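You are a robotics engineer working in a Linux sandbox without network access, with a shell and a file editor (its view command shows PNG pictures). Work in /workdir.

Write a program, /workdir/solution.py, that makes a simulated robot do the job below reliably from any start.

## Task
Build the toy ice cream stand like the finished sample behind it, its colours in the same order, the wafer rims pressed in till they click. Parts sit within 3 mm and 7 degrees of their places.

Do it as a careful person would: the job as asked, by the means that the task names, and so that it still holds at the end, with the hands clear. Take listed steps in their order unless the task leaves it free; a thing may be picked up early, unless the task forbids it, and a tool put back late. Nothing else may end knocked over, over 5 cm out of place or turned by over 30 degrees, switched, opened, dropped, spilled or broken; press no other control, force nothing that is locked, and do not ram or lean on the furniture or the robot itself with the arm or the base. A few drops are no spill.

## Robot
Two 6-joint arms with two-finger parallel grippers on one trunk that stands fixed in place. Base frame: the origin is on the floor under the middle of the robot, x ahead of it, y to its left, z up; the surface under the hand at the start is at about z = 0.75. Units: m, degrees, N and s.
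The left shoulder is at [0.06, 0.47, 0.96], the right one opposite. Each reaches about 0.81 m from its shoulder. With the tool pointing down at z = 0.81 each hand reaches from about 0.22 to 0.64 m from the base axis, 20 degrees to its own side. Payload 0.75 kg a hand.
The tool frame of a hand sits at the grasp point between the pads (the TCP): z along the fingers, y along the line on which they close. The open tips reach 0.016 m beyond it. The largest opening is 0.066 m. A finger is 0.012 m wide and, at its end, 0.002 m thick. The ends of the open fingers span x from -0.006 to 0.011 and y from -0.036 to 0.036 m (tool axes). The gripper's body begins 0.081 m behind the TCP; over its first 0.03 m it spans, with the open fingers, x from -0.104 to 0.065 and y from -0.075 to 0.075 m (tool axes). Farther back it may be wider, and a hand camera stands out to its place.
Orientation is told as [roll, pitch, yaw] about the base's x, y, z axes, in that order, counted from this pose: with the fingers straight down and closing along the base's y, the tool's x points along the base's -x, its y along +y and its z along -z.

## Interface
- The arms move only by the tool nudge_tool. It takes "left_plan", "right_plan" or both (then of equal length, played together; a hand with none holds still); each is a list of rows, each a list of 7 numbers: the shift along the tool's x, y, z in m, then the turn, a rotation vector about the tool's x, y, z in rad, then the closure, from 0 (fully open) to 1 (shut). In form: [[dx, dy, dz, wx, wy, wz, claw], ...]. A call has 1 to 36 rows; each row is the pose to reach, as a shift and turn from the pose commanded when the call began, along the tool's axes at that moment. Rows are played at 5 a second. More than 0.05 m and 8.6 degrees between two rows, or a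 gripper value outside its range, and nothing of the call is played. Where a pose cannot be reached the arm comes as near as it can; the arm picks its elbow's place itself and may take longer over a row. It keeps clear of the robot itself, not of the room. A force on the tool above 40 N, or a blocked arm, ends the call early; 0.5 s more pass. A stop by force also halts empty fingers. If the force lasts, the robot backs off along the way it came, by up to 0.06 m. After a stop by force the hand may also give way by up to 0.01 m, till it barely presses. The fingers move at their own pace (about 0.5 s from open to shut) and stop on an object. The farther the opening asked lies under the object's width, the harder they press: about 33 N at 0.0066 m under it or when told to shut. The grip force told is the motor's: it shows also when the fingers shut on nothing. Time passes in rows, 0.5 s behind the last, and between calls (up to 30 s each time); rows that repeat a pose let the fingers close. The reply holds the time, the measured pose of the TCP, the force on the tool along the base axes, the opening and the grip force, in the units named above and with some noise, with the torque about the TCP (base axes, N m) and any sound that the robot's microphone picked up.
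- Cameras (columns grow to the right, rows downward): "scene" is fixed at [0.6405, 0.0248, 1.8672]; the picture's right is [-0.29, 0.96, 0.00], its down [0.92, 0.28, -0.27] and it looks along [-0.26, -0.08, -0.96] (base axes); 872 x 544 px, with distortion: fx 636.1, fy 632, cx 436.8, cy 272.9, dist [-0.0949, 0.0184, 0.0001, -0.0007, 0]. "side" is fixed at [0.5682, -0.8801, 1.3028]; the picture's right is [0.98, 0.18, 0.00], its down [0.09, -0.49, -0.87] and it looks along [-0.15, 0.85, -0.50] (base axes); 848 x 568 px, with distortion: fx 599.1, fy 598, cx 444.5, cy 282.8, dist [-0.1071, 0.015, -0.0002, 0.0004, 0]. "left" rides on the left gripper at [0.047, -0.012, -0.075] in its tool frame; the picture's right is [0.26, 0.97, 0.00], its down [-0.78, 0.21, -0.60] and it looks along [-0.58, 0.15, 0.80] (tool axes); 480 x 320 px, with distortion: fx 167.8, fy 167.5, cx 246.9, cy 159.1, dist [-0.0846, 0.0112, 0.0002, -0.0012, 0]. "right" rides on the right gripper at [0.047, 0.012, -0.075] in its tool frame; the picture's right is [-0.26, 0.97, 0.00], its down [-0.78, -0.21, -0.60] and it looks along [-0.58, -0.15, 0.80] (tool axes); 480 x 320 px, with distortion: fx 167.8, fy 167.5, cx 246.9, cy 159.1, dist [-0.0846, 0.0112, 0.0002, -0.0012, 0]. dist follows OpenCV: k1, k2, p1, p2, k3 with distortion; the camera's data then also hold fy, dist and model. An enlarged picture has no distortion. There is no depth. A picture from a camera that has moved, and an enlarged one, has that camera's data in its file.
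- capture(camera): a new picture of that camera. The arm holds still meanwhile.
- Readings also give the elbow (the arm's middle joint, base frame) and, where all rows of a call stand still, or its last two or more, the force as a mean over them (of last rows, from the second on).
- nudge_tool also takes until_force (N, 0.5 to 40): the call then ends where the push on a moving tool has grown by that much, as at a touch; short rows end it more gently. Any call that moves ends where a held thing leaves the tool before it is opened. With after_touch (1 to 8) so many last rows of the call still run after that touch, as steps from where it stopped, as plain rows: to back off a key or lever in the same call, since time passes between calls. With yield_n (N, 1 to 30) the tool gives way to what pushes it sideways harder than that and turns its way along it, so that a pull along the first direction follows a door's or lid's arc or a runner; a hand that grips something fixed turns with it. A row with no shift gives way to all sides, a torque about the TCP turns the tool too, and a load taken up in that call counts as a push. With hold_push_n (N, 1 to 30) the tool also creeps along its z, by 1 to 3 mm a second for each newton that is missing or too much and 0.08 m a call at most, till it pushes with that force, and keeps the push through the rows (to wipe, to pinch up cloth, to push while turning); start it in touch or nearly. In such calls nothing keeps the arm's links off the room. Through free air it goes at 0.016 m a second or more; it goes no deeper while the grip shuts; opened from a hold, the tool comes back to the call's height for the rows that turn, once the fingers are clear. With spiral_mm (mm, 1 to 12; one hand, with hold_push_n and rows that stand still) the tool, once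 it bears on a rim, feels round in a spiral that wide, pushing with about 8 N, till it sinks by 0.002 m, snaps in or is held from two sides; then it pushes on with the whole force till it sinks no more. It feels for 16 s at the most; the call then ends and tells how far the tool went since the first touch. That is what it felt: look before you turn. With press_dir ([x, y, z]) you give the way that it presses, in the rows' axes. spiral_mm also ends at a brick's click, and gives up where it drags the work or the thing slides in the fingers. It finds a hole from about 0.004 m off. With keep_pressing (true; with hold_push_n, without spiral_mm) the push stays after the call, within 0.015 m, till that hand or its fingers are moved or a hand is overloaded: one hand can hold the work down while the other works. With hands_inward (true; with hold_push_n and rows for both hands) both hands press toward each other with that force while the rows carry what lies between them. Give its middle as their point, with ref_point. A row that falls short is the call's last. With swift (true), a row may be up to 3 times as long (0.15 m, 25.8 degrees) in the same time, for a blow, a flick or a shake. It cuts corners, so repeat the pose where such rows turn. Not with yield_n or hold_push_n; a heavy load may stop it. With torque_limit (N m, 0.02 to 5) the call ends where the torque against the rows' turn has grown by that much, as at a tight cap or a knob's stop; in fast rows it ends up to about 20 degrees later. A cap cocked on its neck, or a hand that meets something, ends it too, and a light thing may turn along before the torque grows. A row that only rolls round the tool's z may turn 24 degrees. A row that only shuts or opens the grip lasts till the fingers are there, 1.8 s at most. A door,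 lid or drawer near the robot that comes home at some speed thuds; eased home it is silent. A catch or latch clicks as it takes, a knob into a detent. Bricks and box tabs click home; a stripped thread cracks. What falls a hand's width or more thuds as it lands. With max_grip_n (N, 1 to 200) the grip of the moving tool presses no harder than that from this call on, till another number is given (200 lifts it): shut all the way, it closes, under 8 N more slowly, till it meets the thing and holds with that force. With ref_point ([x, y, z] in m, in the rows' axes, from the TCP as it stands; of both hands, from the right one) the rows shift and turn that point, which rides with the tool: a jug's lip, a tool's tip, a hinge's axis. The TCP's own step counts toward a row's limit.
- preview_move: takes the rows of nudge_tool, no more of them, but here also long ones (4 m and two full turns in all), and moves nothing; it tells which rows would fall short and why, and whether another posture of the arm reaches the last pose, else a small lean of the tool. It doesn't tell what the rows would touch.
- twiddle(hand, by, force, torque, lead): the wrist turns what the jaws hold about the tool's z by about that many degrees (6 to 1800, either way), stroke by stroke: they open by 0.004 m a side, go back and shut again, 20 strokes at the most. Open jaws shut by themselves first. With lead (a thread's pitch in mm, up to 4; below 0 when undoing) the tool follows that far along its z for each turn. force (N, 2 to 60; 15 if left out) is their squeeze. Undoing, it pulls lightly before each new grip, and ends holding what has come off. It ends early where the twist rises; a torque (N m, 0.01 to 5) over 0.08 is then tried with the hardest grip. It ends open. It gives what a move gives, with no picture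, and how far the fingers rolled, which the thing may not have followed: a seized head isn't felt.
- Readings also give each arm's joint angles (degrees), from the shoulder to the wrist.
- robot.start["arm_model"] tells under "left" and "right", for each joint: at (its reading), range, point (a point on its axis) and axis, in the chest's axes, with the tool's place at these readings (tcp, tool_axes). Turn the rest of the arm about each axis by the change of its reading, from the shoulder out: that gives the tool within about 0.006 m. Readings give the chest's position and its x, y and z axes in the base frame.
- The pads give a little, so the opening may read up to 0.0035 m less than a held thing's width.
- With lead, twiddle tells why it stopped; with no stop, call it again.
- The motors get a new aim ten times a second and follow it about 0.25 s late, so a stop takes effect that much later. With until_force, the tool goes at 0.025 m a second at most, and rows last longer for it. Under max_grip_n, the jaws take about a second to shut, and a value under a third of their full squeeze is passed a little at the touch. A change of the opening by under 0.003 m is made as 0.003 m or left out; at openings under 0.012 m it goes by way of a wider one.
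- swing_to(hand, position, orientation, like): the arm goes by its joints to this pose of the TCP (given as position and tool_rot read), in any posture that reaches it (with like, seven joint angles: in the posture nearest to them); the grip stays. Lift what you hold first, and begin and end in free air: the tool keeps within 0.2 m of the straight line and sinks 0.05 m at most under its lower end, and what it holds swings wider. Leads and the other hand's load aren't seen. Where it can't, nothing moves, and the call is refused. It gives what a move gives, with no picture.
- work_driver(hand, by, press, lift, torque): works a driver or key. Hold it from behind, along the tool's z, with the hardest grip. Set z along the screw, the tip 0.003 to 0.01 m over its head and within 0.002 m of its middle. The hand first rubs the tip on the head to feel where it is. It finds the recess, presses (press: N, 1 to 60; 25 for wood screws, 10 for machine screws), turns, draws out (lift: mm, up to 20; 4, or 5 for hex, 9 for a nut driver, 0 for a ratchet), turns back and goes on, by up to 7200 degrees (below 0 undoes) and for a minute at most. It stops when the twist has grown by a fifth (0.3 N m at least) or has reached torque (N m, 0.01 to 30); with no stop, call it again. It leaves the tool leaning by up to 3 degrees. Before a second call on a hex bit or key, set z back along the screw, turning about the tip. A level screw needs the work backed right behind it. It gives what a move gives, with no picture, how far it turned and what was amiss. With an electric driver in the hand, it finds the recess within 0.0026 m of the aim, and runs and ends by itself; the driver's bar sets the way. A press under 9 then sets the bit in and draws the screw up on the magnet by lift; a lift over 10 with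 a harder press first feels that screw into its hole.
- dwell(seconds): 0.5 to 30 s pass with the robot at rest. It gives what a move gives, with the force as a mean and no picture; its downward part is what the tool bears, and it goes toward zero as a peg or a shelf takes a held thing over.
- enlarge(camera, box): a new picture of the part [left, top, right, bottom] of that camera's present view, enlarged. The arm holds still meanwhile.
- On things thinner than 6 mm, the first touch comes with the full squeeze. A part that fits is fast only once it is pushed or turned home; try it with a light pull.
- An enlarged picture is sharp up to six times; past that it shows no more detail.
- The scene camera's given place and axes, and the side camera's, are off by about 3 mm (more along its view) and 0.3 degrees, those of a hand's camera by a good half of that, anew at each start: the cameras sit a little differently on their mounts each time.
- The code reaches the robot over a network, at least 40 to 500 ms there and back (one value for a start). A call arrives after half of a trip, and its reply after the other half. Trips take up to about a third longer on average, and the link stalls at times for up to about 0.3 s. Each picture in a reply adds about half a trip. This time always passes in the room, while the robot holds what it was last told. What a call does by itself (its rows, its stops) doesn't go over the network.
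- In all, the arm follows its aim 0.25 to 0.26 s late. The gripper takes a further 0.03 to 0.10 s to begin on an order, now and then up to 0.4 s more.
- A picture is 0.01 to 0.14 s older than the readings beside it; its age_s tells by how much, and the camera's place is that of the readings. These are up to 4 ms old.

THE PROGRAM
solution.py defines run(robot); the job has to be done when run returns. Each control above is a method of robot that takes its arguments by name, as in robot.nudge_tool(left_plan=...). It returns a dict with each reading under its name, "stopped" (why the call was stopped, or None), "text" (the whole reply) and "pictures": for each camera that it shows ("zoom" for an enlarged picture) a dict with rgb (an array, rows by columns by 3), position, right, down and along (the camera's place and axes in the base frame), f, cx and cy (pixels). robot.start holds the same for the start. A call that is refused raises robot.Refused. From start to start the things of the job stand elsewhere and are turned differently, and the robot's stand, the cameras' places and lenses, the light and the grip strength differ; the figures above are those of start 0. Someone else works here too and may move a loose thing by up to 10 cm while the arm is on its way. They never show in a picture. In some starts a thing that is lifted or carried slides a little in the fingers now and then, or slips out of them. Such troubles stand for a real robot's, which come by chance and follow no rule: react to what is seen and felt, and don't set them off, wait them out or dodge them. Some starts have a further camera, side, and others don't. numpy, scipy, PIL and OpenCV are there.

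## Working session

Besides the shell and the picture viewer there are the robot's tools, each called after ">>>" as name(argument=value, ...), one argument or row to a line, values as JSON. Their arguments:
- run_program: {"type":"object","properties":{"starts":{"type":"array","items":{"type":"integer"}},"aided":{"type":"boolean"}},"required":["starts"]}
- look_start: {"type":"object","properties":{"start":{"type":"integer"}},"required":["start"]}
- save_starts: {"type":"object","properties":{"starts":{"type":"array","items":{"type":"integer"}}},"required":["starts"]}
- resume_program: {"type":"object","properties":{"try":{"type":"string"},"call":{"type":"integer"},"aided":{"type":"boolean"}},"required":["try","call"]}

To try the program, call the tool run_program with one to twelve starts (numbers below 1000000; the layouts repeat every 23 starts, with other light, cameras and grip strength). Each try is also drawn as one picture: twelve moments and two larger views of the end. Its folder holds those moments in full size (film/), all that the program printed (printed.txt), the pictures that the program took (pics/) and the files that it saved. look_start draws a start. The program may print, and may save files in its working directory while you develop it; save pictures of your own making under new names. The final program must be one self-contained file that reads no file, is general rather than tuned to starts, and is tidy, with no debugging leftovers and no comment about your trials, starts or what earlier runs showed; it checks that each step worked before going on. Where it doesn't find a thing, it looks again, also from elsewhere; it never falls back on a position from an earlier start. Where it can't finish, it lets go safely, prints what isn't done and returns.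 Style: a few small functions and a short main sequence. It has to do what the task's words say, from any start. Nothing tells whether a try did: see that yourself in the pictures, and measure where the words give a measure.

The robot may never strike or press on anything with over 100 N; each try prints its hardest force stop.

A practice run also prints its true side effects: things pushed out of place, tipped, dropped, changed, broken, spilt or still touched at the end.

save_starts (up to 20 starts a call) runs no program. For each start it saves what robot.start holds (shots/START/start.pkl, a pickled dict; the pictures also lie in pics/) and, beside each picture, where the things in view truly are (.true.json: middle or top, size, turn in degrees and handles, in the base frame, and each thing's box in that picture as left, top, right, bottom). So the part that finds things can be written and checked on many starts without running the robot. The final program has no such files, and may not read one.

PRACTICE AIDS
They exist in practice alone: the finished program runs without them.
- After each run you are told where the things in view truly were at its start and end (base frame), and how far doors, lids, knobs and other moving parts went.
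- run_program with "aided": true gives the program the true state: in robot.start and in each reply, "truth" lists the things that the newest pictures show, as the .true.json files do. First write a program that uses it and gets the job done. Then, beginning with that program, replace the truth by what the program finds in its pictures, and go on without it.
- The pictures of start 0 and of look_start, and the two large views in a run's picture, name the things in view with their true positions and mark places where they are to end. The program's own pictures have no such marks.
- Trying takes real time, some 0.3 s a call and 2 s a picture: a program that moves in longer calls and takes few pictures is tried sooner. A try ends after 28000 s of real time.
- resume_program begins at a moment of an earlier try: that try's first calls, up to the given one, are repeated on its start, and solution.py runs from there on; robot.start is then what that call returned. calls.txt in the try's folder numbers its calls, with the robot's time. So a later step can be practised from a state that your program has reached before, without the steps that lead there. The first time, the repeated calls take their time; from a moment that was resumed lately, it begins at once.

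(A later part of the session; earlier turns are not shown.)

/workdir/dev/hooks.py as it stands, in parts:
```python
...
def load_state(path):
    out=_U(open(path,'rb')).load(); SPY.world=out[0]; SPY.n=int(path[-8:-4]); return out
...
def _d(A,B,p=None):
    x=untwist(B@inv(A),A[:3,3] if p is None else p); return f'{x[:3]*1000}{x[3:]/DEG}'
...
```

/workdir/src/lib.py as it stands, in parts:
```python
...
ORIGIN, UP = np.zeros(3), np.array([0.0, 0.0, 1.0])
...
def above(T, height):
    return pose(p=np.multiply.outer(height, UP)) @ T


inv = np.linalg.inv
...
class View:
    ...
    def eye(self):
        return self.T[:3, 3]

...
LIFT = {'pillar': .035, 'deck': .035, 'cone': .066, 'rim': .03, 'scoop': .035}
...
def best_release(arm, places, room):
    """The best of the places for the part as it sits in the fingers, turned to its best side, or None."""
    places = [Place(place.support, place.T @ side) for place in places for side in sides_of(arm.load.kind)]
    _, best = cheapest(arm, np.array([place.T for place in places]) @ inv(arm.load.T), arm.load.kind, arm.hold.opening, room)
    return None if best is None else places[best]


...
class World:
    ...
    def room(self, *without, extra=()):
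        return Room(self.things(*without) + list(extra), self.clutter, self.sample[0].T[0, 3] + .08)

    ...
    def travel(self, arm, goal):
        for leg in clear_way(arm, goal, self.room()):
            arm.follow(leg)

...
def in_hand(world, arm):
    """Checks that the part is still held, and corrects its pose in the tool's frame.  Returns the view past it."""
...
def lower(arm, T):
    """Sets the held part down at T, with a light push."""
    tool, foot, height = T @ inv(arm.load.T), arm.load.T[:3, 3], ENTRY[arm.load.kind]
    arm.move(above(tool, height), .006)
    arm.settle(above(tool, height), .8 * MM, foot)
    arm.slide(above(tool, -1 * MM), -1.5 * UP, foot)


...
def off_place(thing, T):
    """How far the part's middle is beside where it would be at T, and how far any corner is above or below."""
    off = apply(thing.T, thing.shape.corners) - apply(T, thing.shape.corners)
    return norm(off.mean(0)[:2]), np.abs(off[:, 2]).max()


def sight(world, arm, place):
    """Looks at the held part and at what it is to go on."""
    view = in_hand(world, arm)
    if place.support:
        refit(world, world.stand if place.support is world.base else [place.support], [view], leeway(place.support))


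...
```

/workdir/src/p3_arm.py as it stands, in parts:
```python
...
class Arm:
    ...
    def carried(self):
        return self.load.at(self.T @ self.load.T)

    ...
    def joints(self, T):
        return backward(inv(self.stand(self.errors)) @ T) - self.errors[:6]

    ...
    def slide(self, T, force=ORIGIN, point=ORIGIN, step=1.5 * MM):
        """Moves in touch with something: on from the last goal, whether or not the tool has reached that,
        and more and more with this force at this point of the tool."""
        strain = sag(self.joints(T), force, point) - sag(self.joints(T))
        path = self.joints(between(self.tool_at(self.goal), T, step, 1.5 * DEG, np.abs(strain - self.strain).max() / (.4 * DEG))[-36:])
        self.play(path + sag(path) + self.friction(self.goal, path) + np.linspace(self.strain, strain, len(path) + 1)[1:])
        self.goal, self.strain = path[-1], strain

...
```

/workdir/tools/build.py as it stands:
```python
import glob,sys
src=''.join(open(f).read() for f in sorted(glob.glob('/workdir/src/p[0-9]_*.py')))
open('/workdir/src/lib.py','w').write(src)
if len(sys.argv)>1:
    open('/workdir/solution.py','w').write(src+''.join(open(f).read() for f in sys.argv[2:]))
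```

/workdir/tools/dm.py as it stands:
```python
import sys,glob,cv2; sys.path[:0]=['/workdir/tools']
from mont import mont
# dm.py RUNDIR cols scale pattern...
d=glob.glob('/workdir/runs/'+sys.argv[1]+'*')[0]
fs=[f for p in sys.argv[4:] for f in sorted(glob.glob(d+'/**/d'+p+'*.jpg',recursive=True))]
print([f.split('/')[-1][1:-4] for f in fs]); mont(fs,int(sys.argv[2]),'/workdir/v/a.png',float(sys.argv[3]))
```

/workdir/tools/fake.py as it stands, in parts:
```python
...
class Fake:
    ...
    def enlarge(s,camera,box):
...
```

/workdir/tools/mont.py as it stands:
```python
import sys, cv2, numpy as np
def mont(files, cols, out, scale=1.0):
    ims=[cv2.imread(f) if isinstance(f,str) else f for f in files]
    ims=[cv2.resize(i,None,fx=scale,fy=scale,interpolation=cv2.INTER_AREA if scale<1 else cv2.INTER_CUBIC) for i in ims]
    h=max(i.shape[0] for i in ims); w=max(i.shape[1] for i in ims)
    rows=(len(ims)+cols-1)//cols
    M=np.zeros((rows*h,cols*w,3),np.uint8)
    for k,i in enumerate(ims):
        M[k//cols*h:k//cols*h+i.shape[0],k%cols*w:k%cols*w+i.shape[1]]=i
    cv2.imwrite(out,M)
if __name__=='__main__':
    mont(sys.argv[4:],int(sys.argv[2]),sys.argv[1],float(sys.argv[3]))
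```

```bash
cd /workdir && cat runs/020*/log.txt | cut -c1-300; python - <<'E'
import pickle,glob,numpy as np
np.set_printoptions(precision=2,suppress=True,linewidth=200)
D=pickle.load(open(glob.glob('/workdir/runs/020*/k.pkl')[0],'rb'))
lead,tau,want,dq,F,Fr,x=[np.array(a) for a in zip(*D)]
g=np.repeat(np.eye(3),22,0)
for j in range(6):
    A=np.c_[tau[:,j],g]; c=np.linalg.lstsq(A,lead[:,j],rcond=None)[0]; r=lead[:,j]-A@c
    A=np.c_[lead[:,j],g]; c2=np.linalg.lstsq(A,tau[:,j],rcond=None)[0]
    A=np.c_[want[:,j],g]; c3=np.linalg.lstsq(A,lead[:,j],rcond=None)[0]; c4=np.linalg.lstsq(A,tau[:,j],rcond=None)[0]
    print(j,'K %.0f..%.0f iv %.0f'%(c2[0],1/c[0],c4[0]/c3[0]),'res %.2f'%np.degrees(r.std()),'off',np.degrees(c[1:]),'range %.2f'%np.degrees(lead[:,j].std()),'tau/want %.2f'%c4[0], 'dq sd %.2f'%np.degrees(dq[:,j].std()))
for i in range(0,66,5): print(F[i],Fr[i],x[i,:3]*1000,np.degrees(x[i,3:]))
E
```

```text
      #69 {'seconds': 0.5} None 
      #71 {'seconds': 0.5} None 
      #73 {'seconds': 0.5} None 
      #75 {'seconds': 0.5} None 
      #77 {'seconds': 0.5} None 
      #79 {'seconds': 0.5} None 
      #81 {'seconds': 0.5} None 
      #83 {'seconds': 0.5} None 
      #85 {'seconds': 0.5} None 
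      #87 {'seconds': 0.5} None 
      #89 {'seconds': 0.5} None 
      #91 {'seconds': 0.5} None 
      #93 {'seconds': 0.5} None 
      #95 {'seconds': 0.5} None 
      #97 {'seconds': 0.5} None 
      #99 {'seconds': 0.5} None 
      #101 {'seconds': 0.5} None 
      #103 {'seconds': 0.5} None 
      #105 {'seconds': 0.5} None 
      #107 {'seconds': 0.5} None 
      #109 {'seconds': 0.5} None 
      #111 {'seconds': 0.5} None 
      #118 {'seconds': 0.5} None 
      #120 {'seconds': 0.5} None 
      #122 {'seconds': 0.5} None 
      #124 {'seconds': 0.5} None 
      #126 {'seconds': 0.5} None 
      #128 {'seconds': 0.5} None 
      #130 {'seconds': 0.5} None 
      #132 {'seconds': 0.5} None 
      #134 {'seconds': 0.5} None 
      #136 {'seconds': 0.5} None 
      #138 {'seconds': 0.5} None 
      #140 {'seconds': 0.5} None 
      #142 {'seconds': 0.5} None 
      #144 {'seconds': 0.5} None 
      #146 {'seconds': 0.5} None 
      #148 {'seconds': 0.5} None 
      #150 {'seconds': 0.5} None 
      #152 {'seconds': 0.5} None 
      #154 {'seconds': 0.5} None 
      #156 {'seconds': 0.5} None 
      #158 {'seconds': 0.5} None 
      #160 {'seconds': 0.5} None 
      #167 {'seconds': 0.5} None 
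      #169 {'seconds': 0.5} None 
      #171 {'seconds': 0.5} None 
      #173 {'seconds': 0.5} None 
      #175 {'seconds': 0.5} None 
      #177 {'seconds': 0.5} None 
      #179 {'seconds': 0.5} None 
      #181 {'seconds': 0.5} None 
      #183 {'seconds': 0.5} None 
      #185 {'seconds': 0.5} None 
      #187 {'seconds': 0.5} None 
      #189 {'seconds': 0.5} None 
      #191 {'seconds': 0.5} None 
      #193 {'seconds': 0.5} None 
      #195 {'seconds': 0.5} None 
      #197 {'seconds': 0.5} None 
      #199 {'seconds': 0.5} None 
      #201 {'seconds': 0.5} None 
      #203 {'seconds': 0.5} None 
      #205 {'seconds': 0.5} None 
      #207 {'seconds': 0.5} None 
      #209 {'seconds': 0.5} None 
0 K 82..89 iv 82 res 0.20 off [-0.07  0.07 -0.01] range 0.81 tau/want 0.69 dq sd 0.13
1 K 241..254 iv 243 res 0.13 off [ 0.02  0.16 -0.01] range 0.60 tau/want 0.91 dq sd 0.12
2 K 237..259 iv 243 res 0.14 off [0.15 0.03 0.11] range 0.50 tau/want 1.09 dq sd 0.26
3 K 50..53 iv 52 res 0.20 off [-0.42  0.49  0.07] range 1.39 tau/want 1.09 dq sd 0.18
4 K 85..94 iv 88 res 0.17 off [ 0.29 -0.03 -0.05] range 0.55 tau/want 0.94 dq sd 0.18
5 K -2..-297 iv 125 res 0.16 off [ 0.25 -0.52  0.14] range 0.39 tau/want -565479048.96 dq sd 0.52
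[ -2.71  -5.41 -19.65] [-1.   4.4 20.5] [ 0.2  0.1 -0.3] [-0.01 -0.18  0.31]
[ 1.97  0.22 -9.04] [-5.2 -0.7 10.1] [ 0.47  0.69 -0.21] [-0.12 -0.38  0.42]
[ -1.39  -4.56 -20.83] [-0.1  4.  20.3] [ 0.72  0.68 -0.5 ] [-0.22 -0.48  0.43]
[ -4.17   1.88 -25.48] [ 1.6  1.1 21. ] [ 0.52  0.69 -0.51] [-0.32 -0.37  0.52]
[ -2.59  -3.51 -14.3 ] [ 2.3  3.8 11.5] [ 3.02 -0.43 -0.04] [-0.46 -0.86  0.44]
[  1.07   4.39 -14.78] [-1.3 -3.9 10.7] [0.88 0.66 0.29] [ 0.58 -0.43 -0.52]
[  7.39  -7.67 -26.33] [-1.9  5.  15.3] [1.18 0.68 0.1 ] [ 0.78 -0.22 -0.32]
[ -0.6   4.5 -17.4] [ 4.1 -2.7 10.3] [1.68 2.11 0.51] [ 0.86 -0.39 -0.11]
[ -0.54   3.61 -12.92] [ 1.7 -3.8  5. ] [1.31 1.7  0.63] [ 0.78 -0.43 -0.14]
[  2.77   1.1  -14.5 ] [-1.4  0.6  8.8] [-0.14 -0.18  0.12] [-0.01 -0.38  0.43]
[-0.42 -1.32 -5.23] [-0.2  0.   2. ] [-1.83 -1.44  0.89] [-0.18  0.14  0.47]
[ -1.67   2.64 -12.1 ] [ 0.1 -3.4  7.7] [-1.77 -1.2   0.33] [0.1  0.12 0.07]
[ -3.76  -5.34 -24.8 ] [ 5.4  5.3 22.3] [-1.46 -1.17 -0.02] [-0.09 -0.15  0.66]
[ -5.37   2.97 -18.14] [ 3.6 -1.8 14.7] [-1.79 -1.13  0.14] [0.11 0.22 0.16]
```

```bash
cd /workdir && sed -i 's/^STIFFNESS = .*/STIFFNESS = np.array([83, 245, 245, 52, 88, 50])       # N m \/ rad/' src/p3_arm.py && cat > dev/x1.py <<'E'

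def experiment(robot):
    world,arm,places=load_state('/workdir/runs/018_start6/put0372.pkl')
    place = best_release(arm, places, world.room())
    hover = above(place.T, LIFT['rim']) @ inv(arm.load.T)
    world.travel(arm, arm.joints(hover)); sight(world, arm, place)
    lower(arm, place.T)
    T, foot = arm.T, arm.load.T[:3, 3]
    for force in (4,8,12,16,20,23,26,29,32,35):
        arm.slide(T, -force * UP, foot)
        r=arm.reply; F=np.array(r['left_contact_force']); M=np.array(r['left_wrist_torque'])
        a=_d(place.T,arm.carried.T); k=[k for k in r if not k.startswith(('left','right','chest'))]
        in_hand(world,arm)
        print('R',force,a,'F',F,_d(place.T,arm.carried.T),k[3:],r['text'].split('chest axes')[1][55:300])
    arm.slide(arm.T); sight(world,arm,place); off_place(arm.carried,place.T)
    robot.enlarge(camera='side',box=[440,200,640,330])
E
python tools/build.py x dev/hooks.py dev/x1.py
```

```text
(no output)
```

>>> resume_program(
  try="018_start6",
  call=372,
  aided=true,
)

```text
start 6: the program ran to its end; ended at 613 s after 34 calls; force stops 0; side effects: ice ring is still touched; picture: runs/021_start6/film.png
truly, at the start (base frame, m): stand base middle [0.507, 0.05, 0.758], turned -90.0 degrees; cone deck middle [0.304, 0.064, 0.755], turned -79.0 degrees; stand pillar middle [0.356, -0.11, 0.79], turned 100.0 degrees; stand pillar middle [0.289, -0.109, 0.79], turned 167.0 degrees; wafer cone middle [0.423, 0.188, 0.762], turned -65.0 degrees; ice cream scoop middle [0.448, -0.339, 0.776], turned 96.0 degrees; wafer cone middle [0.629, 0.134, 0.762], turned 75.0 degrees; ice cream scoop middle [0.671, -0.165, 0.776], turned 54.0 degrees; wafer cone middle [0.432, 0.07, 0.762], turned -171.0 degrees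; ice cream scoop middle [0.425, -0.153, 0.776], turned 109.0 degrees; wafer rim middle [0.329, 0.389, 0.758], turned -104.0 degrees; wafer rim middle [0.332, 0.286, 0.758], turned -88.0 degrees; wafer rim middle [0.427, 0.265, 0.758], turned -70.0 degrees; wooden cone stand middle [0.537, 0.35, 0.783], turned -90.0 degrees; peg board middle [0.537, -0.25, 0.759], turned -90.0 degrees
truly, at the end (base frame, m): stand base middle [0.507, 0.05, 0.758], turned -89.0 degrees; cone deck middle [0.508, 0.049, 0.823], turned 91.0 degrees; stand pillar middle [0.509, -0.058, 0.794], turned 91.0 degrees; stand pillar middle [0.505, 0.158, 0.794], turned -149.0 degrees; wafer cone middle [0.507, 0.117, 0.811], turned -89.0 degrees; ice cream scoop middle [0.448, -0.339, 0.776], turned 96.0 degrees; wafer cone middle [0.509, -0.019, 0.811], turned 31.0 degrees; ice cream scoop middle [0.671, -0.165, 0.776], turned 54.0 degrees; wafer cone middle [0.508, 0.049, 0.811], turned -29.0 degrees; ice cream scoop middle [0.425, -0.153, 0.776], turned 109.0 degrees; wafer rim middle [0.509, -0.019, 0.847], turned 150.0 degrees; wafer rim middle [0.332, 0.286, 0.758], turned -88.0 degrees; wafer rim middle [0.427, 0.265, 0.758], turned -70.0 degrees; peg board middle [0.537, -0.25, 0.759], turned -90.0 degrees; approved sample middle [0.752, 0.05, 0.846], turned -90.0 degrees; crocodile tail middle [0.324, -0.6, 0.77], turned -94.0 degrees
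Traceback (most recent call last):
  File "solution.py", line 1660, in run
  File "solution.py", line 1679, in experiment
  File "solution.py", line 1402, in sight
  File "solution.py", line 1596, in <lambda>
  File "solution.py", line 1610, in _
  File "solution.py", line 1327, in in_hand
END calls 406 clock 613.0 cpu 2
```

```bash
cd /workdir && cat runs/021*/log.txt | cut -c1-330 | tail -28
```

```text
   #398 in_hand gap 49.8/50.9 [ 0. -0. -0.][ 0. -0. -0.] share 0.98
R 26 [ 2.2 -0.9  0.2][ 0.3  1.5 -0.2] F [ 1.  -1.9 27.3] [ 1.5 -1.3  0.4][ 0.3  1.5 -0.3] ['truth', 'pictures'] .0001, 1.0]]
   #400 in_hand gap 49.8/50.9 [ 0.  0. -0.][-0.1 -0.  -0.1] share 1.00
R 29 [ 2.1 -0.9  0.1][ 0.3  1.6 -0.3] F [-1.7  2.2 31.3] [ 1.4 -1.1  0.3][ 0.4  1.5 -0.2] ['truth', 'pictures'] .0001, 1.0]]
   #402 in_hand gap 50.0/50.9 [-0.1  0.  -0.6][-0.3 -0.9  0. ] share 0.98
R 32 [ 1.2 -0.8 -0.2][ 0.4  1.7 -0.2] F [-5.5  7.1 31.5] [ 0.8 -1.1  0.4][ 0.2  0.9 -0.1] ['truth', 'pictures'] 1.0]]
   #404 in_hand gap 50.0/50.9 [-0.5  0.1 -0.1][ 0.1 -0.7  0.5] share 0.96
R 35 [ 0.7 -0.6 -0. ][ 0.3  1.1 -0.1] F [-3.1  4.7 32.3] [ 0.9 -0.9  0.4][ 0.1  0.3 -0.6] ['truth', 'pictures'] 1.0]]
   #406 in_hand gap 48.3/50.9 [-0.  0.  0.][-0. -0.  0.] share 0.00
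Traceback (most recent call last):
  File "solution.py", line 1660, in run
    try: globals().get('experiment',_run)(SPY)
         ~~~~~~~~~~~~~~~~~~~~~~~~~~~~~~~~^^^^^
  File "solution.py", line 1679, in experiment
    arm.slide(arm.T); sight(world,arm,place); off_place(arm.carried,place.T)
                      ~~~~~^^^^^^^^^^^^^^^^^
  File "solution.py", line 1402, in sight
    view = in_hand(world, arm)
  File "solution.py", line 1596, in <lambda>
    h=lambda *a,**k: g(f,*a,**k)
                     ~^^^^^^^^^^
  File "solution.py", line 1610, in _
    try: return f(world,arm)
                ~^^^^^^^^^^^
  File "solution.py", line 1327, in in_hand
    raise Failed(f'the {found.kind} does not sit in the fingers as it should')
<run_path>.Failed: the rim does not sit in the fingers as it should
```

```bash
cd /workdir && grep -v "in_hand" runs/021*/log.txt | cut -c1-230 | head -24; python tools/dm.py 021 3 .62 0384 0390 0394 0402 0404 0406
```

```text
   #376 refit base [-0.1 -0.5  0.1][-0.   0.   0.2] share 0.91
   #376 lower q [-52.6  50.9  47.5  18.3  53.2 -23.8] tool 31
      #377 at [-0.2 -0.1 10.7][-0.1 -0.1 -0.3] F [-0.4 -0.3  2.1] gap 49.8
      #378 at [ 1.4 -0.4 13.8][ 0.1 -0.2 -0. ] F [-3.6  6.1  0.7] gap 49.8
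      #379 at [ 0.9 -0.4 13.5][-0.  -0.1  0. ] F [ 4. -6. -1.] gap 49.8
      #380 at [-0.1  0.6  9.7][ 0.2  0.1 -0.1] F [ 5.3 -6.  -0.5] gap 49.8
      #381 at [ 0.1  0.3 11.9][0.1 0.2 0.1] F [-4.   4.1 -2.2] gap 49.8
      #382 at [-0.6  2.   9. ][0.4 0.2 0. ] F [ 5.4 -6.7 -0.2] gap 49.8
      #383 at [-1.2  0.6  9.2][0.1 0.4 0.1] F [-3.5  3.2 -1.4] gap 49.8
      #384 at [ 1.9 -1.6  2.2][-0.1 -0.3 -0.1] F [-4.3  3.3  7.2] gap 49.8
R 4 [ 1.8 -1.6  2.2][ 0.  -0.1  0. ] F [-5.5  7.2  6.2] [ 0.9 -1.1  2.5][ 0.1  0.1 -0.1] ['truth', 'pictures'] .0001, 1.0]]
R 8 [ 2.2 -1.4  1.9][ 0.2  0.3 -0. ] F [-7.6  8.  10.9] [ 1.5 -1.5  2.3][0.2 0.3 0.1] ['truth', 'pictures'] .0001, 1.0]]
R 12 [ 2.5 -1.6  1.6][0.1 0.2 0.1] F [ 0.1  0.2 14.9] [ 2. -2.  2.][ 0.2  0.2 -0.1] ['truth', 'pictures'] .0001, 1.0]]
R 16 [ 1.9 -0.8  0.7][ 0.3  0.5 -0. ] F [-4.9  6.8 19.4] [ 1.3 -1.3  0.9][ 0.2  0.8 -0.3] ['heard', 'truth', 'pictures'] .0001, 1.0]]
heard: snap
R 20 [ 2.3 -0.9  0.5][ 0.1  0.8 -0. ] F [-0.7  0.2 21.9] [ 1.6 -1.3  0.8][ 0.3  1.2 -0.2] ['truth', 'pictures'] .0001, 1.0]]
R 23 [ 2.6 -1.1  0.2][ 0.2  0.9 -0.1] F [ 1.4 -2.8 27.2] [ 1.9 -1.4  0.6][ 0.3  1.4 -0.3] ['truth', 'pictures'] .0001, 1.0]]
R 26 [ 2.2 -0.9  0.2][ 0.3  1.5 -0.2] F [ 1.  -1.9 27.3] [ 1.5 -1.3  0.4][ 0.3  1.5 -0.3] ['truth', 'pictures'] .0001, 1.0]]
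R 29 [ 2.1 -0.9  0.1][ 0.3  1.6 -0.3] F [-1.7  2.2 31.3] [ 1.4 -1.1  0.3][ 0.4  1.5 -0.2] ['truth', 'pictures'] .0001, 1.0]]
R 32 [ 1.2 -0.8 -0.2][ 0.4  1.7 -0.2] F [-5.5  7.1 31.5] [ 0.8 -1.1  0.4][ 0.2  0.9 -0.1] ['truth', 'pictures'] 1.0]]
R 35 [ 0.7 -0.6 -0. ][ 0.3  1.1 -0.1] F [-3.1  4.7 32.3] [ 0.9 -0.9  0.4][ 0.1  0.3 -0.6] ['truth', 'pictures'] 1.0]]
Traceback (most recent call last):
  File "solution.py", line 1660, in run
    try: globals().get('experiment',_run)(SPY)
['0390_hand_rim', '0394_hand_rim', '0402_hand_rim', '0404_hand_rim', '0406_hand_rim']
```

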